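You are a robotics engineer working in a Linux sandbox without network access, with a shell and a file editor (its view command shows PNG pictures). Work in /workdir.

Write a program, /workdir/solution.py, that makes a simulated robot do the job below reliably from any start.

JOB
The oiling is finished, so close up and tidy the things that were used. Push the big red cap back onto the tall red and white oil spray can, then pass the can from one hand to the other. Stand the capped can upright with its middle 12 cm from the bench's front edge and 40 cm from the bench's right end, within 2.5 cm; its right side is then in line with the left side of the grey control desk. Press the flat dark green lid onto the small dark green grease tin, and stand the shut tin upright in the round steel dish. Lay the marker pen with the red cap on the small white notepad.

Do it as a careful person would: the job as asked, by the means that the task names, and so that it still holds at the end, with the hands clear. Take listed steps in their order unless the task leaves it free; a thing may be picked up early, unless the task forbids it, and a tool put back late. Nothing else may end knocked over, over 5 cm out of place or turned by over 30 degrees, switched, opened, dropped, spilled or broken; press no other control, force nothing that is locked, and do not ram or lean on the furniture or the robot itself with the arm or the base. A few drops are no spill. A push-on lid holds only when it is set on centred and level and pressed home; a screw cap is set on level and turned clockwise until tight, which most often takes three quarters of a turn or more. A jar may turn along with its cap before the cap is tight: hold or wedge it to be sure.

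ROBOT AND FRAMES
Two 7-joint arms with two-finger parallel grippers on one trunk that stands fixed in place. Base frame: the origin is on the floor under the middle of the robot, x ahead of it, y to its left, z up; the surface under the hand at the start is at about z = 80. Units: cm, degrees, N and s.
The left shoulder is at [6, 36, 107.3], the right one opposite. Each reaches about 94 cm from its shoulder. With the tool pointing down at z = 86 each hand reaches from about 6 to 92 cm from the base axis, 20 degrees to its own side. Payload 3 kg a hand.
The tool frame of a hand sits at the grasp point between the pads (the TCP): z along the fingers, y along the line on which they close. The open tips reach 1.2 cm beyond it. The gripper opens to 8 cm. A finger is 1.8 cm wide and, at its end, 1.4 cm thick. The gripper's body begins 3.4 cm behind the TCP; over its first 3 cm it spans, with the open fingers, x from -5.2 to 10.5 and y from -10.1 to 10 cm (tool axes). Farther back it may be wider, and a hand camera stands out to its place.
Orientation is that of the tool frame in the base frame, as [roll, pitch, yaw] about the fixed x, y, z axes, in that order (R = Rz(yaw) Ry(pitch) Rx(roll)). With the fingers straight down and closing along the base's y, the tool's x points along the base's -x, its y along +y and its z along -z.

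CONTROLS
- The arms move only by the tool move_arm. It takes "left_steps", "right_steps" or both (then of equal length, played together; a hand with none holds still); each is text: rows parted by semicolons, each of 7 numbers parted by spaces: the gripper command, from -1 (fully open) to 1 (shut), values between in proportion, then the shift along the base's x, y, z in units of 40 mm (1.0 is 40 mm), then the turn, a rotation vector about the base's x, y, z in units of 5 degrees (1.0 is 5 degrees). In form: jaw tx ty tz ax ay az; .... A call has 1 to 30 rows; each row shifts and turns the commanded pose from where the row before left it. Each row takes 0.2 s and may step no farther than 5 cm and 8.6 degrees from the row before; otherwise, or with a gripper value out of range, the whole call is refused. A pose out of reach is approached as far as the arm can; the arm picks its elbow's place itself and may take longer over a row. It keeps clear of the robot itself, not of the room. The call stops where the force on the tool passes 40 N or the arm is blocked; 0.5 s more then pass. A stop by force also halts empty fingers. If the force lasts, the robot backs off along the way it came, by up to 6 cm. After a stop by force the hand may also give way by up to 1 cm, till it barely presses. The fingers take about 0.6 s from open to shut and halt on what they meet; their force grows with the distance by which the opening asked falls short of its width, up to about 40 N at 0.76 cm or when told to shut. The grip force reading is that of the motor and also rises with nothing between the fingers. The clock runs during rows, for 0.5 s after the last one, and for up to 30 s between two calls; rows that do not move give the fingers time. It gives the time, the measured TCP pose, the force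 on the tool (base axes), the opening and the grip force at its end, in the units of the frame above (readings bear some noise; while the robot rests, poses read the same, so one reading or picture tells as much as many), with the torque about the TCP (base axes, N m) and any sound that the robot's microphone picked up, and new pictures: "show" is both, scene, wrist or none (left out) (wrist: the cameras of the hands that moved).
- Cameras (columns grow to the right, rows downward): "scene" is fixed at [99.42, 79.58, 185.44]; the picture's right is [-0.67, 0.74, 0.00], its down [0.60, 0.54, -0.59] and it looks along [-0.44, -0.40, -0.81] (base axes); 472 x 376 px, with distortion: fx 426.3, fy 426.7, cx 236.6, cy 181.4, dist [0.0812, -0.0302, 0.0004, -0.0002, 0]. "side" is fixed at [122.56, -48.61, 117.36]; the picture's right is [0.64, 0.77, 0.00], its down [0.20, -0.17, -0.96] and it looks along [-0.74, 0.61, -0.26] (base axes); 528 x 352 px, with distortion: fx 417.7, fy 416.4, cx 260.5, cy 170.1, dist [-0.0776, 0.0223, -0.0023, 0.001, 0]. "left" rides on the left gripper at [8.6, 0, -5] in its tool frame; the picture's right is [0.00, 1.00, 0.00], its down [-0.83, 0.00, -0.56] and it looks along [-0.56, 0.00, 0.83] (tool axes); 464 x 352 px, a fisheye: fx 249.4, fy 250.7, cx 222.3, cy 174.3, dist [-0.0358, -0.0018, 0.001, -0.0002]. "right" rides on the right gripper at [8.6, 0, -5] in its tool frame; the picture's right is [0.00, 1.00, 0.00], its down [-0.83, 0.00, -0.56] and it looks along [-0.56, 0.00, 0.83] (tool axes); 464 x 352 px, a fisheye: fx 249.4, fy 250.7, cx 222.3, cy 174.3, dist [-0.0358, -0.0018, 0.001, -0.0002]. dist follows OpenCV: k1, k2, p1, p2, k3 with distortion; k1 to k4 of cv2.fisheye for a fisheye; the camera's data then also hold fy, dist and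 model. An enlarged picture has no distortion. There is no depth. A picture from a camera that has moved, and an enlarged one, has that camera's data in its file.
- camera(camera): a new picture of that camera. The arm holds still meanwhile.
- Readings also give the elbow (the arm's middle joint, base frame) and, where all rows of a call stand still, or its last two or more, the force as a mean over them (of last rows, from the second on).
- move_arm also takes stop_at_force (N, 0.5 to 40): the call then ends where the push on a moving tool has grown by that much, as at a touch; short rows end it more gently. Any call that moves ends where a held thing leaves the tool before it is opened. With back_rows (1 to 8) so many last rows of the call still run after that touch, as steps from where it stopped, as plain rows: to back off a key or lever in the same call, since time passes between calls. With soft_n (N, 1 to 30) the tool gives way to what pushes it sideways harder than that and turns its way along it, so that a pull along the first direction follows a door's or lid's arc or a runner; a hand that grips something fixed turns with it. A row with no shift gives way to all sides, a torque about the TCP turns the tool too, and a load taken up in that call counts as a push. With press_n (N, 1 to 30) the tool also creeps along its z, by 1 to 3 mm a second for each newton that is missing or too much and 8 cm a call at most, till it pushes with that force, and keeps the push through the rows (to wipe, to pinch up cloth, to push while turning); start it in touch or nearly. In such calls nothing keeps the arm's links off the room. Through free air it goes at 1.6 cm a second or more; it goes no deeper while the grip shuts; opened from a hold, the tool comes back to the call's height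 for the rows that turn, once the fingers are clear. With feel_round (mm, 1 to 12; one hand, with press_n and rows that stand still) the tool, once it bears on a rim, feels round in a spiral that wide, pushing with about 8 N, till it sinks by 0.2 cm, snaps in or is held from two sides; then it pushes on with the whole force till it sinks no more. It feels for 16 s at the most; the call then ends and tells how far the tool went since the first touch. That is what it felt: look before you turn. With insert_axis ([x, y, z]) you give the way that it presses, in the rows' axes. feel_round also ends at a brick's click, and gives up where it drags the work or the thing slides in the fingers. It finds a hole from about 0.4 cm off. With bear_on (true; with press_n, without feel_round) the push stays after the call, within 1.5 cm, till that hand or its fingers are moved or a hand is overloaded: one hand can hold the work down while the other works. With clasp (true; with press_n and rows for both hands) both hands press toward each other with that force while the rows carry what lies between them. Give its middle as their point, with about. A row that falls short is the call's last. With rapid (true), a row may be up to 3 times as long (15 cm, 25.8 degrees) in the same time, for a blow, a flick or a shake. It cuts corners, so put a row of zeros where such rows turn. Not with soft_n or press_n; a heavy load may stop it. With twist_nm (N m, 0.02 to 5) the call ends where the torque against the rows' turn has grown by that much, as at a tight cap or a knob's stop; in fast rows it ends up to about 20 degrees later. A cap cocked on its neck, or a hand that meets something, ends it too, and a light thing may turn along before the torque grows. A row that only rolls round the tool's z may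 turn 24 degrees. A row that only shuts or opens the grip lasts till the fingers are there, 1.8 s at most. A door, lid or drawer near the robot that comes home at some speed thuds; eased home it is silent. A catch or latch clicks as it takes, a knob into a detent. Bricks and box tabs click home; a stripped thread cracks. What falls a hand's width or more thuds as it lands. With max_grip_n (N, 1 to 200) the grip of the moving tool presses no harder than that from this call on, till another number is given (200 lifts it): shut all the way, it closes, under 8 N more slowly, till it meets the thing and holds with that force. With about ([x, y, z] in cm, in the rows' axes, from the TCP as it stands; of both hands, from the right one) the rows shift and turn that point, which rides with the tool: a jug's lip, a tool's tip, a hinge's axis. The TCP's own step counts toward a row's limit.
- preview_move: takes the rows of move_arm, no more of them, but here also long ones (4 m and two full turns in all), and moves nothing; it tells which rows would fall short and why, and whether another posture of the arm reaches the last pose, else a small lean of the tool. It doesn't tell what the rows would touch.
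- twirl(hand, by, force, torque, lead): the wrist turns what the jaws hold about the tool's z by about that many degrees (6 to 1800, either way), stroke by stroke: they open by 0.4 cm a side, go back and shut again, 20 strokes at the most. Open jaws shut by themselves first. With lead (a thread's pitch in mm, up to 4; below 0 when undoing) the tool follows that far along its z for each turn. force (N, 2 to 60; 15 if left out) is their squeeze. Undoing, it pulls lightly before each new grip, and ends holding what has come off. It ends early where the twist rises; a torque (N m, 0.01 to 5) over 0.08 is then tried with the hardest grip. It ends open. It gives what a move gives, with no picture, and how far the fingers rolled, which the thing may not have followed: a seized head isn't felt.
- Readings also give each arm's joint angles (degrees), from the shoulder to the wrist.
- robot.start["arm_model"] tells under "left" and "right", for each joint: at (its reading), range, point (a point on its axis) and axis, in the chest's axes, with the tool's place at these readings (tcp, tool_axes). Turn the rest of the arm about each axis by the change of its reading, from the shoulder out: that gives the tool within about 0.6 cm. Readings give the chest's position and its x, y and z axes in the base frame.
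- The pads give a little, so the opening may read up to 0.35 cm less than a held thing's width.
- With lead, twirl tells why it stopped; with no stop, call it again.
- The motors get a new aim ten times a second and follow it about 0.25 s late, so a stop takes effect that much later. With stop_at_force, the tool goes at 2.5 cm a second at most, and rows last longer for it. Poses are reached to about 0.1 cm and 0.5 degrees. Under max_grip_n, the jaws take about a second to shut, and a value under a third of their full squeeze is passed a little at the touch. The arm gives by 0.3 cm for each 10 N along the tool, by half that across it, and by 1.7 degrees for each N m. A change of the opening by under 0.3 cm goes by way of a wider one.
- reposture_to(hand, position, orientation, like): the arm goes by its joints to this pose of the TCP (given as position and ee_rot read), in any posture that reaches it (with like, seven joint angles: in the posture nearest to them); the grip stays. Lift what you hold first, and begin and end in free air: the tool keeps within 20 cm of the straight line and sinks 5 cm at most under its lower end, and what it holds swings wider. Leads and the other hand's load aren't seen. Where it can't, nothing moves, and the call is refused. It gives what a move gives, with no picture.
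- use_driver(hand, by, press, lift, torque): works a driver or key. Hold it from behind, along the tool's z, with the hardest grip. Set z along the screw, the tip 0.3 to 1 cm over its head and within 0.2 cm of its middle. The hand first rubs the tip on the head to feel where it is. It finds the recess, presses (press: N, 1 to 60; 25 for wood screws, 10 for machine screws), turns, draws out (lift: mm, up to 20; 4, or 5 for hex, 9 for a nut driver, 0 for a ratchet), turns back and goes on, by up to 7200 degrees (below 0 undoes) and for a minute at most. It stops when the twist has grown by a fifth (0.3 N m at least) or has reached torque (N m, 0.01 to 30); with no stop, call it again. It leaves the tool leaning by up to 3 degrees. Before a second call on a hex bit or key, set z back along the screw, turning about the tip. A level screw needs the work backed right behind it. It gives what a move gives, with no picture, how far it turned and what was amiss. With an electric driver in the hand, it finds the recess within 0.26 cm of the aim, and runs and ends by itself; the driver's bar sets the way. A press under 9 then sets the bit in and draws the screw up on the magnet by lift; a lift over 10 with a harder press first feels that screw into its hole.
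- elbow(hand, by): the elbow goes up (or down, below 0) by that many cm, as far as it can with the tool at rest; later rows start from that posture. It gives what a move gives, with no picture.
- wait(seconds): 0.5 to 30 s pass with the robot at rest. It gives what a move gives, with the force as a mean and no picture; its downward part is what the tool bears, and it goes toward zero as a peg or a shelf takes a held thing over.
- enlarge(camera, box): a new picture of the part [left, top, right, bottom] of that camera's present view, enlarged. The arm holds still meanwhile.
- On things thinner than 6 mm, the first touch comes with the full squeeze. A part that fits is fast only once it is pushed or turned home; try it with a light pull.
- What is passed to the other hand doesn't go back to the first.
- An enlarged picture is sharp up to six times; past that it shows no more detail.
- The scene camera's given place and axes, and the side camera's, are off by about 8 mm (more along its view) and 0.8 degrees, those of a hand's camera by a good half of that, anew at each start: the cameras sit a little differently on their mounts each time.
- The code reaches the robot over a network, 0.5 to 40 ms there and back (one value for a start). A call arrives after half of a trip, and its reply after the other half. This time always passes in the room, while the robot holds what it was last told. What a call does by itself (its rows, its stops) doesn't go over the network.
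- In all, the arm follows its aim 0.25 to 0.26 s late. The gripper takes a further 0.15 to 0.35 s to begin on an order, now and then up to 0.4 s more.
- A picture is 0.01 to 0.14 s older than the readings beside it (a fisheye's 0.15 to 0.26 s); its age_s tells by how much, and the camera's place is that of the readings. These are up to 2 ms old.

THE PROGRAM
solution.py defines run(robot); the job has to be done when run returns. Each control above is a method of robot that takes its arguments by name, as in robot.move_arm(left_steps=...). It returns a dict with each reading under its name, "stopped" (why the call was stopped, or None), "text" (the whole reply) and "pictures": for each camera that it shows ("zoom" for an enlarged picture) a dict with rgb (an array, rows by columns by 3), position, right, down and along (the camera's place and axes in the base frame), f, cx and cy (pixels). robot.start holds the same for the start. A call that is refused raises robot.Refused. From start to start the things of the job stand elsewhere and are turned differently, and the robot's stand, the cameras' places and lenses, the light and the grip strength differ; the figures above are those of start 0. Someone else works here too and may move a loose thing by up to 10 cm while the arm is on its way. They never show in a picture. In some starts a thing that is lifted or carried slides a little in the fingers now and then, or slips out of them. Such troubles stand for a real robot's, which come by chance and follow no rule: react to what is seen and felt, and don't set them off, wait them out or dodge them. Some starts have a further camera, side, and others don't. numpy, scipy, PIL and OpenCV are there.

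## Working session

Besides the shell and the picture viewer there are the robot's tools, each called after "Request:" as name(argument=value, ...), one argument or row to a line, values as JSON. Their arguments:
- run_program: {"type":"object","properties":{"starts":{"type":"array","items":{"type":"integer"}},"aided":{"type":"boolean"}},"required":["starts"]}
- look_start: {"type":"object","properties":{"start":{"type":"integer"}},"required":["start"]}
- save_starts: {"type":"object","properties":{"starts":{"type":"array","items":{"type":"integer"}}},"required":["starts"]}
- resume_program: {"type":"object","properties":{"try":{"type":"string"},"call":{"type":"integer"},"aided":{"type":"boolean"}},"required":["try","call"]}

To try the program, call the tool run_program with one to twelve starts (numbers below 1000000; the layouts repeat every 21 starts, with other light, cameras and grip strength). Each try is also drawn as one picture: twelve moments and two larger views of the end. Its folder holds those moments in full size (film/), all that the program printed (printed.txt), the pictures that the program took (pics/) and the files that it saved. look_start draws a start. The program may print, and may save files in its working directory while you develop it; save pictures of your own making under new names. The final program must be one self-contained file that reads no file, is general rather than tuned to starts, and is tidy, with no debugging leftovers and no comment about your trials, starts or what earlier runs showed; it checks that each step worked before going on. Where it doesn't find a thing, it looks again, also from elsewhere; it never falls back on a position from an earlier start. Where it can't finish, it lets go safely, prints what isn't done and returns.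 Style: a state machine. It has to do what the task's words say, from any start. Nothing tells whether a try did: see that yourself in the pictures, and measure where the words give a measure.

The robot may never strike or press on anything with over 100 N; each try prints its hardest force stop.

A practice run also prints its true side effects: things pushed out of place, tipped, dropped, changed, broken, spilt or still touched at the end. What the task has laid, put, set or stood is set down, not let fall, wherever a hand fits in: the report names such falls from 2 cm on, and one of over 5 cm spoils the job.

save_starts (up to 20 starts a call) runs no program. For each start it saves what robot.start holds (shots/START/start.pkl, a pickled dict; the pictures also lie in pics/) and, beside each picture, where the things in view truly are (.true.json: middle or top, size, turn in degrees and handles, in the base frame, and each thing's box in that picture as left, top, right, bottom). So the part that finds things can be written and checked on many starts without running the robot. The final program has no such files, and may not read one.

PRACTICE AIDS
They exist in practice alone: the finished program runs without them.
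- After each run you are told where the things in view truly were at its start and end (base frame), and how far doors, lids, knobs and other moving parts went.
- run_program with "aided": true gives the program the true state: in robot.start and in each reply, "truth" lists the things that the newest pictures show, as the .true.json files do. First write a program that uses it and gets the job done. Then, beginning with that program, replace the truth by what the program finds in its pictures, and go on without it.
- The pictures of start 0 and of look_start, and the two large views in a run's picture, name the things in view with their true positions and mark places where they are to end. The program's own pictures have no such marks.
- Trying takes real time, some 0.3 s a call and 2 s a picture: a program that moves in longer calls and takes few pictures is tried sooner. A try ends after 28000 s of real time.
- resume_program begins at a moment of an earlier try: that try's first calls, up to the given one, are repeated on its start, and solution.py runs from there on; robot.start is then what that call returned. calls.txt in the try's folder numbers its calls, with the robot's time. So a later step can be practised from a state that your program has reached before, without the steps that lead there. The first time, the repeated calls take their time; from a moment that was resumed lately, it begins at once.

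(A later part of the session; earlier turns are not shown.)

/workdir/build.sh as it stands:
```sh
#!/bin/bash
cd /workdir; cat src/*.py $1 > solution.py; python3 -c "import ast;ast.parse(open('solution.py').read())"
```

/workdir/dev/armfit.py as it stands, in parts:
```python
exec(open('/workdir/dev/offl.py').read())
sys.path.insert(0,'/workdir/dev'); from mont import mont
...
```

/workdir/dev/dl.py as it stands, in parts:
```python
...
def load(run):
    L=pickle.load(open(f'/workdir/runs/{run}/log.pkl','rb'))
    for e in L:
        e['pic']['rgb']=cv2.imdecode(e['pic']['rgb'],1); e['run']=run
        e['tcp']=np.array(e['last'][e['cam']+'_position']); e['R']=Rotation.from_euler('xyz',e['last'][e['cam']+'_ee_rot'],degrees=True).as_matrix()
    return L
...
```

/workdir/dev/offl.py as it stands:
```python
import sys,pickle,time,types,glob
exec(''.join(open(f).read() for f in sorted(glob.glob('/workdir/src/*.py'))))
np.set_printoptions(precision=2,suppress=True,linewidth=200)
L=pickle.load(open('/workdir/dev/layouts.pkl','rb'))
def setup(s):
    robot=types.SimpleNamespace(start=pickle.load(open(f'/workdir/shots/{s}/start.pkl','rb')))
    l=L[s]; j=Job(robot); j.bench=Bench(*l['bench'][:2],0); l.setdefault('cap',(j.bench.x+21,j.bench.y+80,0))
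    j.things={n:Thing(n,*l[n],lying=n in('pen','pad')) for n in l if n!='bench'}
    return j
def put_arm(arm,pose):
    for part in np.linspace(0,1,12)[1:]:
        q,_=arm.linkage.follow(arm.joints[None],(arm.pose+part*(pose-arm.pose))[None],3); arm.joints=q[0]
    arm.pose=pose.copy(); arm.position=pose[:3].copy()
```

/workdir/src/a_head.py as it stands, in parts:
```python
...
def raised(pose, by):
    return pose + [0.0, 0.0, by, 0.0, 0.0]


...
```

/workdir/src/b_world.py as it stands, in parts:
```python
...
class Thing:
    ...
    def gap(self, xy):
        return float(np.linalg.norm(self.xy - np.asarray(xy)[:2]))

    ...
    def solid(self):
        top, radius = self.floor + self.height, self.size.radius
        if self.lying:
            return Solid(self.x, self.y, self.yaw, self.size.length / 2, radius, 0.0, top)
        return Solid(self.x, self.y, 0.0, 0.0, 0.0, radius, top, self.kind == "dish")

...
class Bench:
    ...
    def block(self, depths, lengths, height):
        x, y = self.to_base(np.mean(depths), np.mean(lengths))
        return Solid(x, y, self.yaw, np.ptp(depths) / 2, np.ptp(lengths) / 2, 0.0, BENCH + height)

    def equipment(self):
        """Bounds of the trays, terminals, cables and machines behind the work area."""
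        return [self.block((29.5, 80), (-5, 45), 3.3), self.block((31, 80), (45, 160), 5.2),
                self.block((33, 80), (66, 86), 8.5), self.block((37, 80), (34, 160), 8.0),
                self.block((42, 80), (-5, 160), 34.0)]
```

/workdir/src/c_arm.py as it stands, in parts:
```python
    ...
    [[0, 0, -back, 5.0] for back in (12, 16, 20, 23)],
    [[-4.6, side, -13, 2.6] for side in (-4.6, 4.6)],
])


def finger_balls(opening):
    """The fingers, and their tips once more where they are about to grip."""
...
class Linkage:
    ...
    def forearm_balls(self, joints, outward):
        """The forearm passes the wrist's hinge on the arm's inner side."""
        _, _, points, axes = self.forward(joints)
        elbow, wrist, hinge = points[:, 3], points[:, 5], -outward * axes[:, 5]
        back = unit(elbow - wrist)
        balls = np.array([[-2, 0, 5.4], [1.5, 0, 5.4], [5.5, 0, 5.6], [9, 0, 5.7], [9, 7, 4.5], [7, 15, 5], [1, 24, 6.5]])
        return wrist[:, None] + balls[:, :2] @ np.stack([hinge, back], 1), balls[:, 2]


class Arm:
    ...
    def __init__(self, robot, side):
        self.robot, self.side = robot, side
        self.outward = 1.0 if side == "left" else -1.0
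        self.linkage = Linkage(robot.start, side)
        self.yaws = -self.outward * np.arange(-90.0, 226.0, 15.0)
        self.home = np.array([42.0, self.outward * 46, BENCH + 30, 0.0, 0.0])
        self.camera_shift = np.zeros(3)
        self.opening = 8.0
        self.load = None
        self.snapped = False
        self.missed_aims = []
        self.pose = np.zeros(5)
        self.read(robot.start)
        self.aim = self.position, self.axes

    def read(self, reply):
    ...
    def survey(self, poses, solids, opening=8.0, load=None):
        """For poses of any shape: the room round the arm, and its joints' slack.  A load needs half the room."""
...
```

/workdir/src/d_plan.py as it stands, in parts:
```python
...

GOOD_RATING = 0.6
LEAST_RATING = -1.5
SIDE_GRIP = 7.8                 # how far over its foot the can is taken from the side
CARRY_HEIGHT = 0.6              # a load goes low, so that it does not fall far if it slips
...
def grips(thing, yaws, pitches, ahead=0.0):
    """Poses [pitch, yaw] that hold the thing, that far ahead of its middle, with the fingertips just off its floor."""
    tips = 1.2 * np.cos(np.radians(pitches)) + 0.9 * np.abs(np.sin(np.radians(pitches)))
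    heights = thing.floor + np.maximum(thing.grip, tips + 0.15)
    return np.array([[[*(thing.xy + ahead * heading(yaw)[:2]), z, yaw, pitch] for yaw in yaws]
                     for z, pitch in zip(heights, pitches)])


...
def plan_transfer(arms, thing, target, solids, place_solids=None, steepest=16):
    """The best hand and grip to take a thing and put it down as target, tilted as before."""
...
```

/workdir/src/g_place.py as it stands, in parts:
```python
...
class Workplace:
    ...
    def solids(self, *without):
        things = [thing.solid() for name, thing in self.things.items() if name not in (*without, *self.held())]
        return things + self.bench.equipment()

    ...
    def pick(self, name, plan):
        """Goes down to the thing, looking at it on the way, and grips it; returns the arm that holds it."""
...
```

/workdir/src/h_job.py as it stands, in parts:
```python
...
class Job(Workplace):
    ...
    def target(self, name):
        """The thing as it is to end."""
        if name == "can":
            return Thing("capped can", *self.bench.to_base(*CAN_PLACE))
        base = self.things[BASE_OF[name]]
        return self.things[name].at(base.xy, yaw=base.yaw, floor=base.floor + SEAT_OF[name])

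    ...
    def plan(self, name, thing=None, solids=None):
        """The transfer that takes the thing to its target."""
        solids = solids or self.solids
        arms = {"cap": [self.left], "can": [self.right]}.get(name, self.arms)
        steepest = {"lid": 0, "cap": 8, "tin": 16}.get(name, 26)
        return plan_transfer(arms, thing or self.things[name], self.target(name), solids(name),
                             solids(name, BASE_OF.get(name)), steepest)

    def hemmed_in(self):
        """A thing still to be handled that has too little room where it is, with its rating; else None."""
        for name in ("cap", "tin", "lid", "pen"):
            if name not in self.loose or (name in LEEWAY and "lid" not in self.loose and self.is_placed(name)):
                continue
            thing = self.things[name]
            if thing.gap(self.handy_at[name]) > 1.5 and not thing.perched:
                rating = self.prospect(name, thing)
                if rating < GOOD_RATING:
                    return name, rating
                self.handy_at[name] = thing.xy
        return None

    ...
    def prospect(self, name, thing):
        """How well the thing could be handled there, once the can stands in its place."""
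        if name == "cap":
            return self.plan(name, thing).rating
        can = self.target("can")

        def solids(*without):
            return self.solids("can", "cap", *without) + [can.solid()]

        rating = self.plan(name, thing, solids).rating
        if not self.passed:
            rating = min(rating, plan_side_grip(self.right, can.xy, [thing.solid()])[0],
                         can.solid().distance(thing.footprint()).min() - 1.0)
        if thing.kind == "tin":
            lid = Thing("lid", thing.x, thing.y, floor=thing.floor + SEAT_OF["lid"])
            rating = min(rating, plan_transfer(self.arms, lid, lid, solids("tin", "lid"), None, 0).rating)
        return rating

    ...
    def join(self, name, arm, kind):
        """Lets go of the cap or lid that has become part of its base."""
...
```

```bash
cd /workdir && cat > /tmp/q1.py <<'EOF'
exec(open('/workdir/dev/offl.py').read())
for s in (0,7,16,18):
    j=setup(s)
    for a in j.arms: put_arm(a,a.home)
    can=j.target('can'); lid=j.things['lid']
    print(s,'F,R',j.bench.x,j.bench.y)
    for a in j.arms:
        for pitch in (-16,-12,-8.,8,12,16,22):
            yaws=-a.outward*np.arange(-90,226,7.5)
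            P=grips(lid,yaws,np.array([pitch]))[0]; P2=np.stack([P,raised(P,5)])
            rc,sl=a.survey(P2,[can.solid()],6.9); ro,_=a.survey(P2,j.solids('can','cap','lid')[:-5],6.9); re,_=a.survey(P2,j.bench.equipment(),6.9)
            t=' '.join('%d:%.1f/%.1f/%.1f/%.0f'%(y,x,o,e,z) for y,x,o,e,z in zip(yaws,rc.min(0),ro.min(0),re.min(0),sl.min(0)) if min(x,o,e)>0.2 and z>0)
            if t: print('   ',a.side[0],pitch,t)
EOF
python3 /tmp/q1.py
```

```text
0 F,R 44.0 -45.0
    l -8.0 -195:0.2/0.3/0.3/25 -202:0.2/0.3/0.3/25
    l 12 37:0.3/2.5/0.7/32 30:0.5/1.1/0.7/29 -45:0.6/2.2/0.7/15 -52:0.4/2.2/0.6/16 -60:0.2/2.3/0.6/17
    l 16 45:0.7/3.0/0.3/33 37:1.0/2.2/0.3/29 30:1.3/0.9/0.3/26 -60:1.0/1.9/0.3/4 -67:0.6/2.1/0.6/8
    r -8.0 157:0.2/0.3/0.3/55 165:0.2/0.3/0.3/54
    r 12 -60:0.2/2.3/0.6/43 -52:0.4/2.2/0.6/49 -45:0.6/2.2/0.7/55 30:0.5/1.1/0.7/48 37:0.2/2.5/0.7/48
    r 16 -67:0.6/2.1/0.6/40 -60:0.9/1.9/0.3/47 -52:1.2/1.8/0.3/53 -45:0.6/1.8/0.3/54 30:1.2/0.9/0.3/42 37:0.9/2.2/0.3/43 45:0.6/3.0/0.3/43
    r 22 -67:1.1/1.6/0.3/46
7 F,R 49.0 -45.0
    l 12 37:0.4/2.2/0.7/0
    l 16 45:0.7/1.9/0.3/2
    r 12 -60:0.3/2.3/0.6/45 -52:0.5/1.8/0.6/43 -45:0.6/0.6/0.7/41 22:0.3/1.7/0.7/30 30:0.5/2.0/0.7/30 37:0.3/2.2/0.7/30
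    r 16 -67:0.6/2.0/0.6/42 -60:0.9/1.9/0.3/43 -52:1.2/2.1/0.3/41 -45:0.6/1.0/0.3/38 22:0.3/1.7/0.3/21 30:1.3/2.0/0.3/21 37:1.0/1.9/0.3/22 45:0.6/1.9/0.3/24
    r 22 -67:1.1/1.4/0.3/45
16 F,R 54.0 -45.0
    r -8.0 157:0.2/2.6/0.3/16 165:0.2/2.2/0.3/14 172:0.2/1.9/0.3/13
    r 12 -60:0.3/2.3/0.6/25 -52:0.5/2.2/0.6/21 -45:0.6/2.2/0.7/18
    r 16 -67:0.5/2.1/0.6/27 -60:0.9/1.9/0.3/23 -52:1.2/1.8/0.3/18 -45:0.6/1.8/0.3/13
    r 22 -67:1.1/1.6/0.3/25
18 F,R 54.0 -40.0
    r 12 -60:0.2/3.4/0.6/13 -52:0.4/3.5/0.6/8 -45:0.6/2.1/0.7/1
    r 16 -67:0.5/3.1/0.6/17 -60:0.9/3.1/0.3/11 -52:1.2/3.3/0.3/3
    r 22 -67:1.1/2.8/0.3/15
```

```bash
cd /workdir && python3 - <<'EOF'
import json,glob
seen={}
for f in glob.glob('shots/0/pics/*.true.json')+glob.glob('shots/2/pics/*.true.json')[:0]:
    d=json.load(open(f)); d=d if isinstance(d,list) else d.get('things',d)
    for t in d: seen[(t['name'],tuple(t.get('centre') or t.get('top')))]=t
for k,t in sorted(seen.items()):
    c=k[1]
    if c[0]<92 and c[0]>72: print(k[0],'depth %.1f length %.1f'%(c[0]-44,c[1]+45),{a:b for a,b in t.items() if a in('size','foot_top_z')})
EOF
python3 - <<'EOF'
import cv2
a=cv2.imread('/workdir/runs/031_start108/pics/015_zoom.png'); b=cv2.imread('/workdir/runs/031_start108/pics/018_zoom.png'); c=cv2.imread('/workdir/runs/031_start108/pics/022_zoom.png')
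cv2.imwrite('/workdir/dev/a.png',cv2.hconcat([a,b,c]))
EOF
```

```text
end cap depth 37.5 length 24.4 {'size': [4.0, 4.0, 0.9], 'foot_top_z': [82.5, 83.3]}
end cap depth 37.7 length 19.4 {'size': [4.0, 4.0, 0.9], 'foot_top_z': [82.5, 83.3]}
end cap depth 37.7 length 29.4 {'size': [4.0, 4.0, 0.9], 'foot_top_z': [82.5, 83.3]}
finished cylinder depth 37.5 length 24.4 {'size': [4.0, 4.0, 2.5], 'foot_top_z': [80.3, 82.8]}
finished cylinder depth 37.7 length 19.4 {'size': [4.0, 4.0, 2.5], 'foot_top_z': [80.3, 82.8]}
finished cylinder depth 37.7 length 29.4 {'size': [4.0, 4.0, 2.5], 'foot_top_z': [80.3, 82.8]}
tray of finished cylinders depth 35.2 length 24.5 {'size': [16.2, 11.2, 1.2], 'foot_top_z': [80.0, 81.2]}[ WARN:0@0.008] global loadsave.cpp:275 findDecoder imread_('/workdir/runs/031_start108/pics/015_zoom.png'): can't open/read file: check file path/integrity
Traceback (most recent call last):
  File "<stdin>", line 3, in <module>
cv2.error: OpenCV(4.12.0) /io/opencv/modules/core/src/matrix_operations.cpp:64: error: (-215:Assertion failed) src[i].dims <= 2 && src[i].rows == src[0].rows && src[i].type() == src[0].type() in function 'hconcat'
```

View /workdir/dev/a.png

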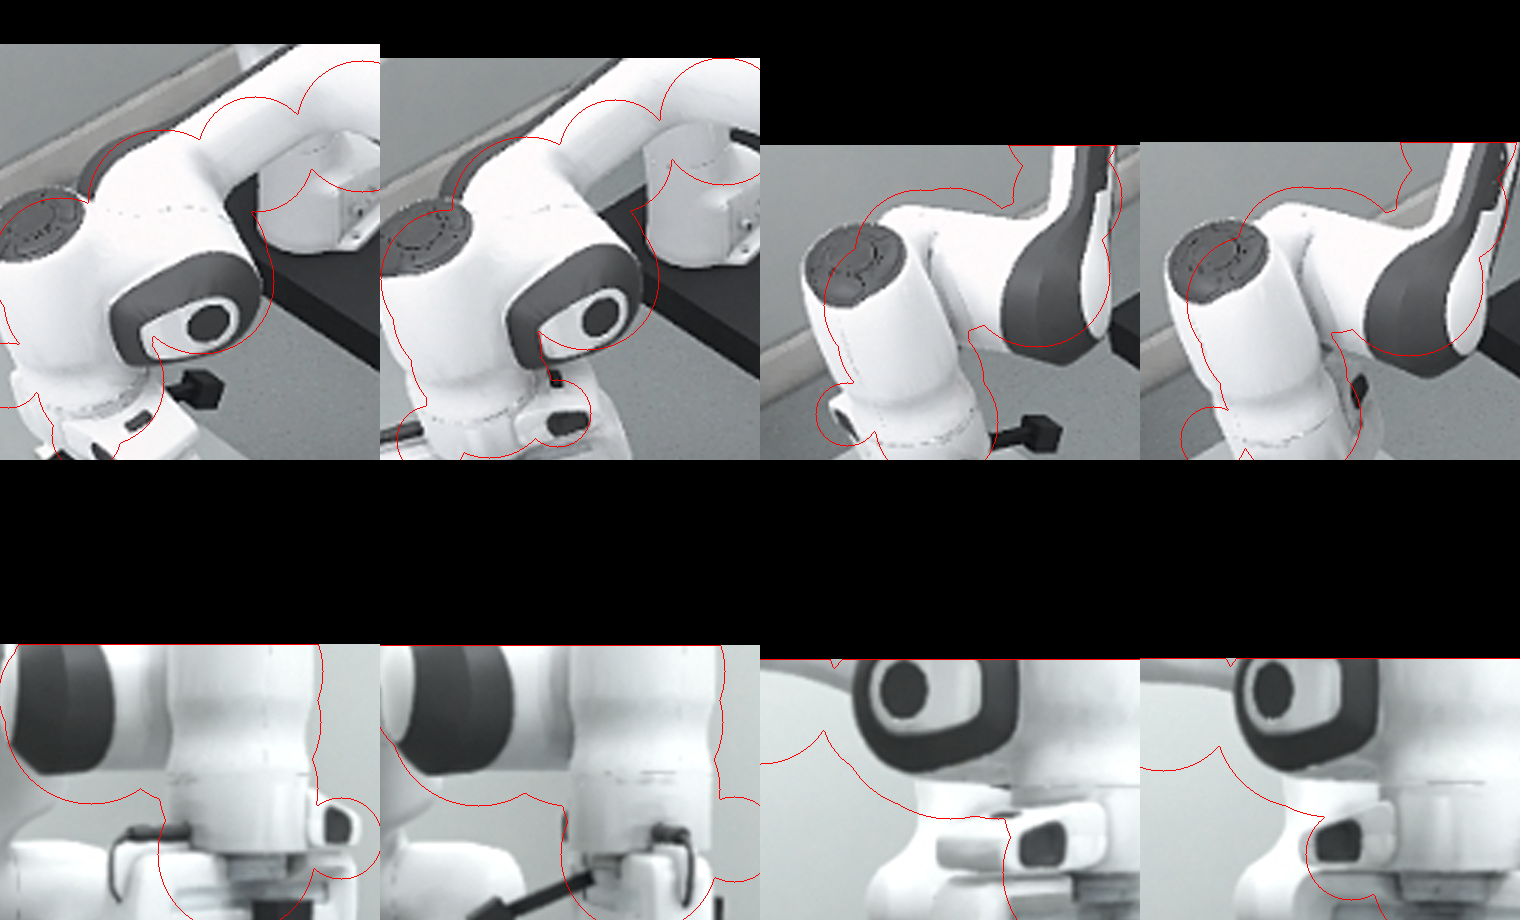

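```bash
cd /workdir && python3 - <<'EOF'
import cv2,glob
f=sorted(glob.glob('/workdir/runs/031_start108/pics/*_zoom.png'))[3:6]
cv2.imwrite('/workdir/dev/a.png',cv2.resize(cv2.hconcat([cv2.imread(x) for x in f]),None,fx=1.3,fy=1.3,interpolation=cv2.INTER_CUBIC))
EOF
```

```text
(no output)
```

View /workdir/dev/a.png

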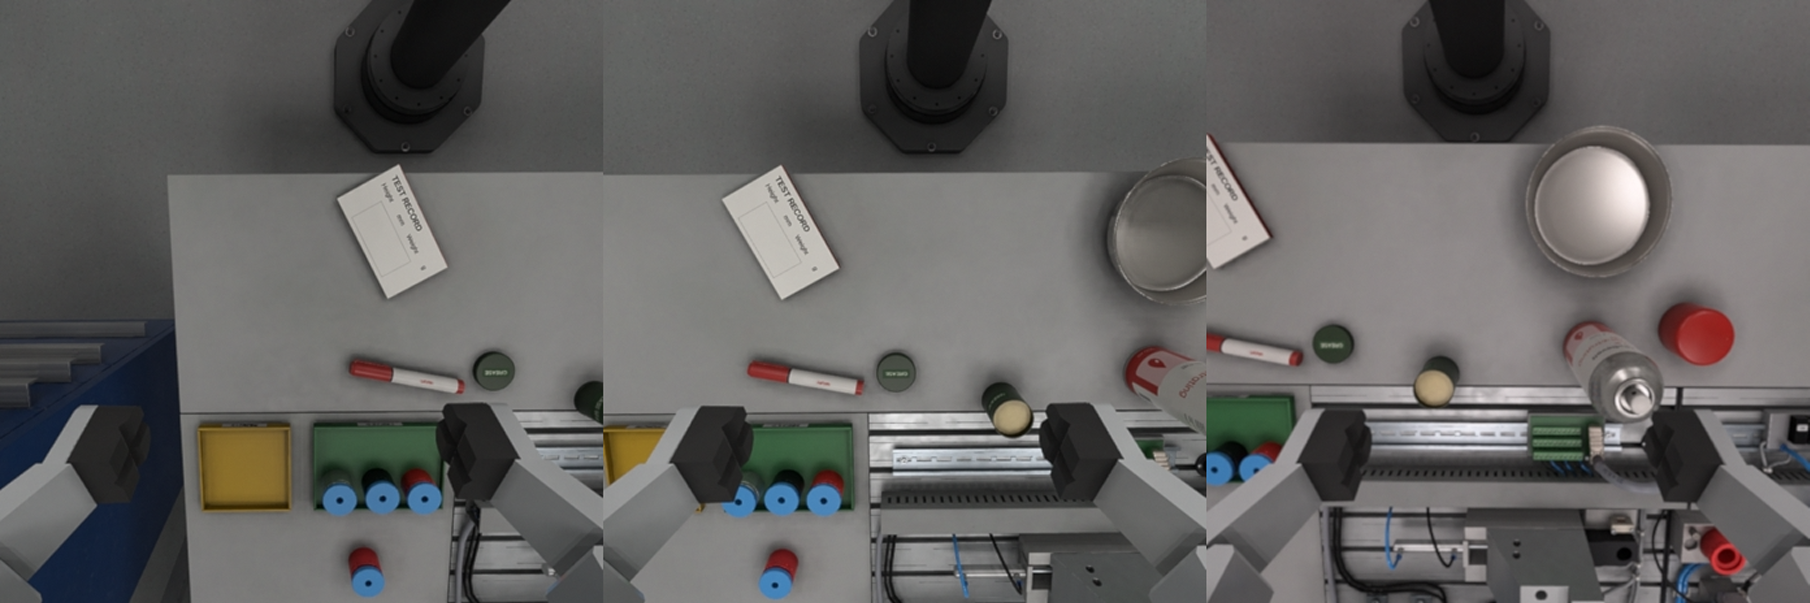

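```bash
cd /workdir && cat > /tmp/e16.py <<'EOF'
def sub(f,a,b):
    p='/workdir/src/'+f; s=open(p).read(); assert s.count(a)==1,(f,a,s.count(a)); open(p,'w').write(s.replace(a,b))
sub('b_world.py','''        return [self.block((29.5, 80), (-5, 45), 3.3), self.block((31, 80), (45, 160), 5.2),
                self.block((33, 80), (66, 86), 8.5), self.block((37, 80), (34, 160), 8.0),
                self.block((42, 80), (-5, 160), 34.0)]
''','''        return [self.block((29.5, 80), (-5, 45), 1.8), self.block((35, 80), (-5, 45), 3.4),
                self.block((31, 80), (45, 160), 5.2), self.block((33, 80), (66, 86), 8.5),
                self.block((37, 80), (34, 160), 8.0), self.block((42, 80), (-5, 160), 34.0)]
''')
sub('c_arm.py','''        balls = np.array([[-2, 0, 5.4], [1.5, 0, 5.4], [5.5, 0, 5.6], [9, 0, 5.7], [9, 7, 4.5], [7, 15, 5], [1, 24, 6.5]])
        return wrist[:, None] + balls[:, :2] @ np.stack([hinge, back], 1), balls[:, 2]
''','''        return wrist[:, None] + FOREARM_BALLS[:, :2] @ np.stack([hinge, back], 1), FOREARM_BALLS[:, 2]
''')
sub('c_arm.py','''    [[-4.6, side, -13, 2.6] for side in (-4.6, 4.6)],
])
''','''    [[-4.6, side, -13, 2.6] for side in (-4.6, 4.6)],
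])
FOREARM_BALLS = np.array([      # inward along the wrist's hinge, back toward the elbow, radius
    [-2, 0, 5.4], [1.5, 0, 5.4], [5.5, 0, 5.6], [9, 0, 5.7], [9, 7, 4.5], [7, 15, 5.0], [1, 24, 6.5]])
''')
sub('c_arm.py','''        """The forearm passes the wrist's hinge on the arm's inner side."""
''','')
sub('h_job.py','''        steepest = {"lid": 0, "cap": 8, "tin": 16}.get(name, 26)
''','''        steepest = {"cap": 8, "lid": 16, "tin": 16}.get(name, 26)
''')
sub('h_job.py','''solids("tin", "lid"), None, 0).rating)''','''solids("tin", "lid")).rating)''')
sub('h_job.py','''                if rating < GOOD_RATING:
                    return name, rating''','''                if rating < FAIR_RATING:
                    return name, rating''')
sub('d_plan.py','''GOOD_RATING = 0.6
''','''GOOD_RATING = 0.6
FAIR_RATING = 0.3
''')
EOF
python3 /tmp/e16.py; cat > /tmp/q1.py <<'EOF'
exec(open('/workdir/dev/offl.py').read())
from multiprocessing import Pool
def f(s):
    j=setup(s)
    for a in j.arms: put_arm(a,a.home)
    can=j.target('can'); lid=j.things['lid']; tin=j.things['tin']
    sol=lambda *w:j.solids('can','cap',*w)+[can.solid()]
    out='%2d F%d R%d tin-can %.0f tin-lid %.0f |'%(s,j.bench.x,j.bench.y,tin.gap(can.xy),tin.gap(lid.xy))
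    t=plan_transfer(j.arms,lid,j.target('lid'),sol('lid'),sol('lid','tin'),16)
    out+=' %s %.2f yaw %d p %d op %.1f off %.1f |'%(t.arm.side[0],t.rating,t.pick[3],t.pick[4],t.opening,lid.gap(t.pick))
    return out+' '.join(' %s %.2f'%(n,j.prospect(n,j.things[n])) for n in ('cap','tin','lid','pen'))
print('\n'.join(Pool(2).map(f,range(21))))
EOF
python3 /tmp/q1.py
```

```text
 0 F44 R-45 tin-can 16 tin-lid 13 | r 0.63 yaw 30 p 16 op 6.9 off 0.0 | cap 0.92  tin 0.60  lid 0.60  pen 0.60
 1 F54 R-50 tin-can 10 tin-lid 8 | r 0.12 yaw -60 p 16 op 6.9 off 0.0 | cap 0.92  tin 0.60  lid 0.12  pen 0.60
 2 F49 R-40 tin-can 14 tin-lid 8 | l 0.03 yaw -45 p 8 op 6.9 off 0.0 | cap 1.49  tin 0.60  lid 0.03  pen 0.60
 3 F44 R-50 tin-can 18 tin-lid 13 | r 0.28 yaw -60 p 16 op 6.9 off 0.0 | cap 0.92  tin 0.60  lid 0.28  pen 0.60
 4 F44 R-50 tin-can 14 tin-lid 7 | r 0.29 yaw -60 p 16 op 6.9 off 0.0 | cap 0.92  tin 0.60  lid 0.29  pen 0.60
 5 F49 R-45 tin-can 17 tin-lid 10 | r 0.48 yaw 30 p 16 op 6.9 off 0.0 | cap 0.64  tin 0.60  lid 0.48  pen 0.56
 6 F44 R-40 tin-can 15 tin-lid 14 | r 0.69 yaw 30 p 16 op 6.9 off 0.0 | cap 1.00  tin 0.60  lid 0.60  pen 0.60
 7 F49 R-45 tin-can 17 tin-lid 12 | r 0.62 yaw 30 p 16 op 6.9 off 0.0 | cap 1.49  tin 0.60  lid 0.60  pen 0.60
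 8 F44 R-45 tin-can 15 tin-lid 10 | r 0.30 yaw -60 p 16 op 6.9 off 0.0 | cap 1.49  tin 0.60  lid 0.30  pen 0.52
 9 F49 R-45 tin-can 18 tin-lid 12 | r 0.66 yaw 30 p 16 op 6.9 off 0.0 | cap 1.09  tin 0.60  lid 0.60  pen 0.56
10 F49 R-40 tin-can 12 tin-lid 6 | r -0.04 yaw 150 p -8 op 6.9 off 0.0 | cap 0.78  tin 0.60  lid -0.04  pen 0.60
11 F54 R-45 tin-can 17 tin-lid 10 | r -0.15 yaw 120 p -16 op 6.9 off 0.0 | cap 0.92  tin -1.75  lid -0.15  pen 0.56
12 F49 R-40 tin-can 8 tin-lid 20 | r -0.03 yaw 120 p -16 op 6.9 off 0.0 | cap 1.49  tin 0.58  lid -0.03  pen -0.01
13 F44 R-50 tin-can 9 tin-lid 16 | r 0.47 yaw 30 p 16 op 6.9 off 0.0 | cap 1.47  tin 0.60  lid 0.47  pen 0.60
14 F44 R-40 tin-can 9 tin-lid 8 | l 0.11 yaw -60 p 16 op 6.9 off 0.0 | cap 0.92  tin 0.60  lid 0.11  pen 0.60
15 F49 R-45 tin-can 21 tin-lid 19 | r 0.71 yaw 30 p 16 op 6.9 off 0.0 | cap 1.40  tin 0.60  lid 0.60  pen 0.60
16 F54 R-45 tin-can 19 tin-lid 18 | r 0.25 yaw -60 p 16 op 6.9 off 0.0 | cap 1.08  tin 0.60  lid 0.25  pen -0.07
17 F49 R-45 tin-can 17 tin-lid 11 | r 0.64 yaw 30 p 16 op 6.9 off 0.0 | cap 0.99  tin 0.60  lid 0.60  pen 0.60
18 F54 R-40 tin-can 16 tin-lid 12 | l -2.40 yaw -45 p 0 op 5.7 off 0.5 | cap 1.18  tin 0.44  lid -2.40  pen 0.56
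19 F44 R-50 tin-can 10 tin-lid 18 | r 0.55 yaw 30 p 16 op 6.9 off 0.0 | cap 0.68  tin 0.60  lid 0.55  pen 0.56
20 F49 R-40 tin-can 21 tin-lid 18 | l 0.43 yaw 45 p 16 op 6.9 off 0.0 | cap 1.30  tin 0.60  lid 0.43  pen 0.60
```

```bash
cd /workdir && sed -i 's/np.arange(-90.0, 226.0, 15.0)/np.arange(-90.0, 226.0, 10.0)/' src/c_arm.py && sed -i 's/^FAIR_RATING = 0.3/FAIR_RATING = 0.2/' src/d_plan.py && python3 /tmp/q1.py && ./build.sh dev/hook.py
```

```text
 0 F44 R-45 tin-can 16 tin-lid 13 | r 0.63 yaw 30 p 16 op 6.9 off 0.0 | cap 0.91  tin 0.60  lid 0.60  pen 0.60
 1 F54 R-50 tin-can 10 tin-lid 8 | r 0.21 yaw -60 p 16 op 6.9 off 0.0 | cap 0.91  tin 0.60  lid 0.21  pen 0.60
 2 F49 R-40 tin-can 14 tin-lid 8 | r 0.03 yaw -60 p 16 op 6.9 off 0.0 | cap 1.50  tin 0.60  lid 0.03  pen 0.60
 3 F44 R-50 tin-can 18 tin-lid 13 | r 0.28 yaw -60 p 16 op 6.9 off 0.0 | cap 0.80  tin 0.60  lid 0.28  pen 0.60
 4 F44 R-50 tin-can 14 tin-lid 7 | r 0.29 yaw -60 p 16 op 6.9 off 0.0 | cap 0.91  tin 0.60  lid 0.29  pen 0.60
 5 F49 R-45 tin-can 17 tin-lid 10 | r 0.48 yaw 30 p 16 op 6.9 off 0.0 | cap 0.79  tin 0.60  lid 0.48  pen 0.56
 6 F44 R-40 tin-can 15 tin-lid 14 | r 0.69 yaw 30 p 16 op 6.9 off 0.0 | cap 1.09  tin 0.60  lid 0.60  pen 0.60
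 7 F49 R-45 tin-can 17 tin-lid 12 | r 0.67 yaw 30 p 16 op 6.9 off 0.0 | cap 1.50  tin 0.60  lid 0.60  pen 0.60
 8 F44 R-45 tin-can 15 tin-lid 10 | r 0.30 yaw 40 p 16 op 6.9 off 0.0 | cap 1.50  tin 0.60  lid 0.30  pen 0.52
 9 F49 R-45 tin-can 18 tin-lid 12 | r 0.66 yaw 30 p 16 op 6.9 off 0.0 | cap 1.09  tin 0.60  lid 0.60  pen 0.56
10 F49 R-40 tin-can 12 tin-lid 6 | l -0.02 yaw -220 p -8 op 6.9 off 0.0 | cap 0.73  tin 0.60  lid -0.02  pen 0.60
11 F54 R-45 tin-can 17 tin-lid 10 | r -0.15 yaw 120 p -16 op 6.9 off 0.0 | cap 0.91  tin -1.79  lid -0.15  pen 0.56
12 F49 R-40 tin-can 8 tin-lid 20 | r -0.03 yaw 120 p -16 op 6.9 off 0.0 | cap 1.50  tin 0.60  lid -0.03  pen -0.01
13 F44 R-50 tin-can 9 tin-lid 16 | r 0.21 yaw 30 p 16 op 6.9 off 0.0 | cap 1.47  tin 0.60  lid 0.21  pen 0.60
14 F44 R-40 tin-can 9 tin-lid 8 | l 0.22 yaw -60 p 16 op 6.9 off 0.0 | cap 0.91  tin 0.60  lid 0.22  pen 0.60
15 F49 R-45 tin-can 21 tin-lid 19 | r 0.71 yaw 30 p 16 op 6.9 off 0.0 | cap 1.47  tin 0.60  lid 0.60  pen 0.60
16 F54 R-45 tin-can 19 tin-lid 18 | r 0.26 yaw -60 p 16 op 6.9 off 0.0 | cap 1.08  tin 0.60  lid 0.26  pen -0.07
17 F49 R-45 tin-can 17 tin-lid 11 | r 0.64 yaw 30 p 16 op 6.9 off 0.0 | cap 1.01  tin 0.60  lid 0.60  pen 0.60
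18 F54 R-40 tin-can 16 tin-lid 12 | l -2.39 yaw -40 p 0 op 5.7 off 0.5 | cap 1.18  tin 0.44  lid -2.39  pen 0.56
19 F44 R-50 tin-can 10 tin-lid 18 | r 0.56 yaw 30 p 16 op 6.9 off 0.0 | cap 0.88  tin 0.60  lid 0.56  pen 0.56
20 F49 R-40 tin-can 21 tin-lid 18 | l 0.37 yaw 40 p 16 op 6.9 off 0.0 | cap 1.30  tin 0.60  lid 0.37  pen 0.60
```

```bash
cd /workdir && sed -i 's/np.arange(-90.0, 226.0, 10.0)/np.arange(-90.0, 226.0, 15.0)/' src/c_arm.py && ./build.sh dev/hook.py
```

```text
(no output)
```

Request:
run_program(
  starts=[0,3,7,15,16,20],
  aided=true,
)

```text
start 0: the program ran to its end; ended at 420 s after 269 calls; force stops 0; side effects: none; picture: runs/034_start0/film.png
truly, at the start (base frame, cm): penetrating oil can middle [66.2, 23.0, 88.1], turned -90.0 degrees; front of the bench top [58.2, 35.0, 80.0], turned -90.0 degrees; grease tin middle [68.1, 5.5, 82.5], turned 39.0 degrees; parts dish top [52.3, 11.7, 81.4], turned -176.0 degrees; marker pen middle [68.0, -21.0, 80.9], turned -90.0 degrees; pad of test records middle [55.6, -15.9, 80.4], turned 87.0 degrees; grease tin lid middle [67.0, -7.0, 80.5], turned -90.0 degrees; end cap middle [81.7, -15.6, 82.9], turned -90.0 degrees; end cap middle [81.5, -20.6, 82.9], turned -50.0 degrees; steel parts dish middle [52.3, 11.7, 82.1], turned -176.0 degrees; end cap middle [81.7, -25.6, 82.9], turned -10.0 degrees; finished cylinder middle [81.7, -15.6, 81.5], turned -90.0 degrees; tray of finished cylinders middle [79.2, -20.5, 80.6], turned -90.0 degrees; finished cylinder middle [81.5, -20.6, 81.5], turned -50.0 degrees; lid middle [65.0, 35.0, 82.3], turned -90.0 degrees; finished cylinder middle [81.7, -25.6, 81.5], turned -10.0 degrees
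truly, at the end (base frame, cm): penetrating oil can middle [55.9, -5.4, 88.1], turned 136.0 degrees; front of the bench top [58.2, 35.0, 80.0], turned -90.0 degrees; grease tin middle [51.8, 11.6, 83.9], turned 42.0 degrees; parts dish top [52.3, 11.7, 81.4], turned -176.0 degrees; marker pen middle [55.4, -15.9, 81.7], turned -93.0 degrees; pad of test records middle [55.6, -15.9, 80.4], turned 87.0 degrees; grease tin lid middle [51.8, 11.6, 86.2], turned -135.0 degrees
truly, parts that move: upper coils slides from 0 (shut) to 8 (open) mm: 0 at the start, 0 to 0 on the way, 0 at the end; spring feeder slide slides from 0 (shut) to 66 (open) mm: 0 at the start, 0 to 0 on the way, 0 at the end
pass_can: the can slipped out of the left hand
   at call 79
stow_tin: the tin slipped out of the left hand
   at call 189
The job is done.

start 3: the program ran to its end; ended at 352 s after 226 calls; force stops 0; side effects: none; picture: runs/034_start3/film.png
truly, at the start (base frame, cm): penetrating oil can middle [67.3, 18.7, 88.1], turned -61.0 degrees; front of the bench top [58.2, 30.0, 80.0], turned -90.0 degrees; grease tin middle [70.8, 0.7, 82.5], turned -21.0 degrees; parts dish top [51.0, 18.0, 81.4], turned 102.0 degrees; marker pen middle [67.4, -22.6, 80.9], turned -101.0 degrees; pad of test records middle [50.7, -24.7, 80.4], turned 28.0 degrees; grease tin lid middle [67.0, -12.0, 80.5], turned -90.0 degrees; lid middle [65.0, 30.0, 82.3], turned -90.0 degrees; steel parts dish middle [51.0, 18.0, 82.1], turned 102.0 degrees; tray of finished cylinders middle [79.2, -25.5, 80.6], turned -90.0 degrees; end cap middle [81.5, -25.6, 82.9], turned -50.0 degrees; end cap middle [81.7, -20.6, 82.9], turned -90.0 degrees; end cap middle [81.7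, -30.6, 82.9], turned -10.0 degrees; finished cylinder middle [81.5, -25.6, 81.5], turned -50.0 degrees; finished cylinder middle [81.7, -20.6, 81.5], turned -90.0 degrees
truly, at the end (base frame, cm): penetrating oil can middle [56.0, -10.1, 88.1], turned -120.0 degrees; front of the bench top [58.2, 30.0, 80.0], turned -90.0 degrees; grease tin middle [50.7, 18.2, 83.9], turned -36.0 degrees; parts dish top [51.0, 18.0, 81.4], turned 102.0 degrees; marker pen middle [50.2, -24.6, 81.7], turned -152.0 degrees; pad of test records middle [50.7, -24.7, 80.4], turned 28.0 degrees; grease tin lid middle [50.7, 18.2, 86.2], turned -59.0 degrees; lid middle [56.0, -10.1, 95.3], turned -135.0 degrees; steel parts dish middle [51.0, 18.0, 82.1], turned 102.0 degrees
truly, parts that move: spring feeder slide slides from 0 (shut) to 66 (open) mm: 0 at the start, 0 to 0 on the way, 0 at the end; upper coils slides from 0 (shut) to 8 (open) mm: 0 at the start, 0 to 0 on the way, 0 at the end
cap_can: the cap slipped out of the left hand
   at call 38
The job is done.

start 7: the program ran to its end; ended at 355 s after 222 calls; force stops 0; side effects: none; picture: runs/034_start7/film.png
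truly, at the start (base frame, cm): penetrating oil can middle [76.0, 20.3, 88.1], turned -167.0 degrees; front of the bench top [63.2, 35.0, 80.0], turned -90.0 degrees; grease tin middle [75.8, 3.9, 82.5], turned -118.0 degrees; parts dish top [59.1, 14.4, 81.4], turned 123.0 degrees; marker pen middle [73.5, -20.4, 80.9], turned 80.0 degrees; pad of test records middle [56.1, -20.3, 80.4], turned 30.0 degrees; lid middle [70.0, 35.0, 82.3], turned -90.0 degrees; steel parts dish middle [59.1, 14.4, 82.1], turned 123.0 degrees; grease tin lid middle [72.0, -7.0, 80.5], turned -90.0 degrees
truly, at the end (base frame, cm): penetrating oil can middle [61.4, -4.6, 88.1], turned 133.0 degrees; front of the bench top [63.2, 35.0, 80.0], turned -90.0 degrees; grease tin middle [58.8, 14.3, 83.9], turned -133.0 degrees; parts dish top [59.1, 14.4, 81.4], turned 123.0 degrees; marker pen middle [56.1, -20.5, 81.7], turned 30.0 degrees; pad of test records middle [56.1, -20.3, 80.4], turned 30.0 degrees; grease tin lid middle [58.8, 14.3, 86.2], turned 15.0 degrees
truly, parts that move: spring feeder slide slides from 0 (shut) to 66 (open) mm: 0 at the start, 0 to 0 on the way, 0 at the end; upper coils slides from 0 (shut) to 8 (open) mm: 0 at the start, 0 to 0 on the way, 0 at the end
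shut_tin: the right arm fell short of its aim: out of reach
   at call 99
The job is done.

start 15: the program ran to its end; ended at 303 s after 195 calls; force stops 0; side effects: none; picture: runs/034_start15/film.png
truly, at the start (base frame, cm): penetrating oil can middle [74.9, 20.6, 88.1], turned 24.0 degrees; front of the bench top [63.2, 35.0, 80.0], turned -90.0 degrees; grease tin middle [74.3, 11.4, 82.5], turned 172.0 degrees; parts dish top [61.2, 12.0, 81.4], turned -90.0 degrees; marker pen middle [70.3, -21.1, 80.9], turned -74.0 degrees; pad of test records middle [55.8, -20.6, 80.4], turned -3.0 degrees; lid middle [70.0, 35.0, 82.3], turned -90.0 degrees; steel parts dish middle [61.2, 12.0, 82.1], turned -90.0 degrees; grease tin lid middle [72.0, -7.0, 80.5], turned -90.0 degrees; end cap middle [86.7, -15.7, 82.9], turned -90.0 degrees; end cap middle [86.5, -20.6, 82.9], turned -50.0 degrees; tray of finished cylinders middle [84.2, -20.5, 80.6], turned -90.0 degrees; finished cylinder middle [86.7, -15.7, 81.5], turned -90.0 degrees; end cap middle [86.7, -25.7, 82.9], turned -10.0 degrees; upper coils middle [97.0, 21.3, 92.9], slid to 0.0 (shut 0.0, open 0.8); finished cylinder middle [86.5, -20.6, 81.5], turned -50.0 degrees
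truly, at the end (base frame, cm): penetrating oil can middle [61.0, -4.7, 88.1], turned -5.0 degrees; front of the bench top [63.2, 35.0, 80.0], turned -90.0 degrees; grease tin middle [61.0, 12.2, 83.9], turned 157.0 degrees; parts dish top [61.2, 12.0, 81.4], turned -90.0 degrees; marker pen middle [55.8, -20.6, 81.7], turned 178.0 degrees; pad of test records middle [55.8, -20.6, 80.4], turned -3.0 degrees
truly, parts that move: upper coils slides from 0 (shut) to 8 (open) mm: 0 at the start, 0 to 0 on the way, 0 at the end; spring feeder slide slides from 0 (shut) to 66 (open) mm: 0 at the start, 0 to 0 on the way, 0 at the end
The job is done.

start 16: the program ran to its end; ended at 451 s after 266 calls; force stops 0; side effects: none; picture: runs/034_start16/film.png
truly, at the start (base frame, cm): penetrating oil can middle [80.2, 23.7, 88.1], turned 51.0 degrees; front of the bench top [68.2, 35.0, 80.0], turned -90.0 degrees; grease tin middle [75.4, 11.2, 82.5], turned -123.0 degrees; parts dish top [62.5, 15.3, 81.4], turned -5.0 degrees; marker pen middle [78.0, -21.0, 80.9], turned -90.0 degrees; pad of test records middle [68.7, -20.8, 80.4], turned -173.0 degrees; grease tin lid middle [77.0, -7.0, 80.5], turned -90.0 degrees; steel parts dish middle [62.5, 15.3, 82.1], turned -5.0 degrees; end cap middle [91.7, -15.7, 82.9], turned -90.0 degrees; end cap middle [91.5, -20.6, 82.9], turned -50.0 degrees; tray of finished cylinders middle [89.2, -20.5, 80.6], turned -90.0 degrees; end cap middle [91.7, -25.7, 82.9], turned -10.0 degrees; finished cylinder middle [91.7, -15.7, 81.5], turned -90.0 degrees; finished cylinder middle [91.5, -20.6, 81.5], turned -50.0 degrees
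truly, at the end (base frame, cm): penetrating oil can middle [66.3, -5.4, 88.1], turned -50.0 degrees; front of the bench top [68.2, 35.0, 80.0], turned -90.0 degrees; grease tin middle [62.4, 15.4, 83.9], turned -123.0 degrees; parts dish top [62.5, 15.3, 81.4], turned -5.0 degrees; marker pen middle [68.6, -20.7, 81.7], turned -172.0 degrees; pad of test records middle [68.8, -20.8, 80.4], turned -173.0 degrees; grease tin lid middle [62.4, 15.4, 86.2], turned 165.0 degrees
truly, parts that move: upper coils slides from 0 (shut) to 8 (open) mm: 0 at the start, 0 to 0 on the way, 0 at the end; spring feeder slide slides from 0 (shut) to 66 (open) mm: 0 at the start, 0 to 0 on the way, 0 at the end
cap_can: the cap slipped out of the left hand
   at call 60
The job is done.

start 20: the program ran to its end; ended at 304 s after 194 calls; force stops 0; side effects: none; picture: runs/034_start20/film.png
truly, at the start (base frame, cm): penetrating oil can middle [75.6, 26.8, 88.1], turned -137.0 degrees; front of the bench top [63.2, 40.0, 80.0], turned -90.0 degrees; grease tin middle [74.6, 15.9, 82.5], turned 82.0 degrees; parts dish top [58.1, 22.5, 81.4], turned -15.0 degrees; marker pen middle [72.8, -13.3, 80.9], turned -101.0 degrees; pad of test records middle [61.2, -13.0, 80.4], turned -133.0 degrees; lid middle [70.0, 40.0, 82.3], turned -90.0 degrees; steel parts dish middle [58.1, 22.5, 82.1], turned -15.0 degrees; grease tin lid middle [72.0, -2.0, 80.5], turned -90.0 degrees; end cap middle [86.7, -10.7, 82.9], turned -90.0 degrees; end cap middle [86.5, -15.6, 82.9], turned -50.0 degrees
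truly, at the end (base frame, cm): penetrating oil can middle [60.8, 0.3, 88.1], turned 163.0 degrees; front of the bench top [63.2, 40.0, 80.0], turned -90.0 degrees; grease tin middle [58.0, 22.3, 83.9], turned 69.0 degrees; parts dish top [58.1, 22.5, 81.4], turned -15.0 degrees; marker pen middle [61.1, -12.9, 81.7], turned -133.0 degrees; pad of test records middle [61.3, -13.0, 80.4], turned -133.0 degrees; grease tin lid middle [58.0, 22.3, 86.2], turned -150.0 degrees; steel parts dish middle [58.1, 22.5, 82.1], turned -15.0 degrees
truly, parts that move: upper coils slides from 0 (shut) to 8 (open) mm: 0 at the start, 0 to 0 on the way, 0 at the end; spring feeder slide slides from 0 (shut) to 66 (open) mm: 0 at the start, 0 to 0 on the way, 0 at the end; cap pusher slides from 0 (shut) to 83 (open) mm: 0 at the start, 0 to 0 on the way, 0 at the end
The job is done.
```

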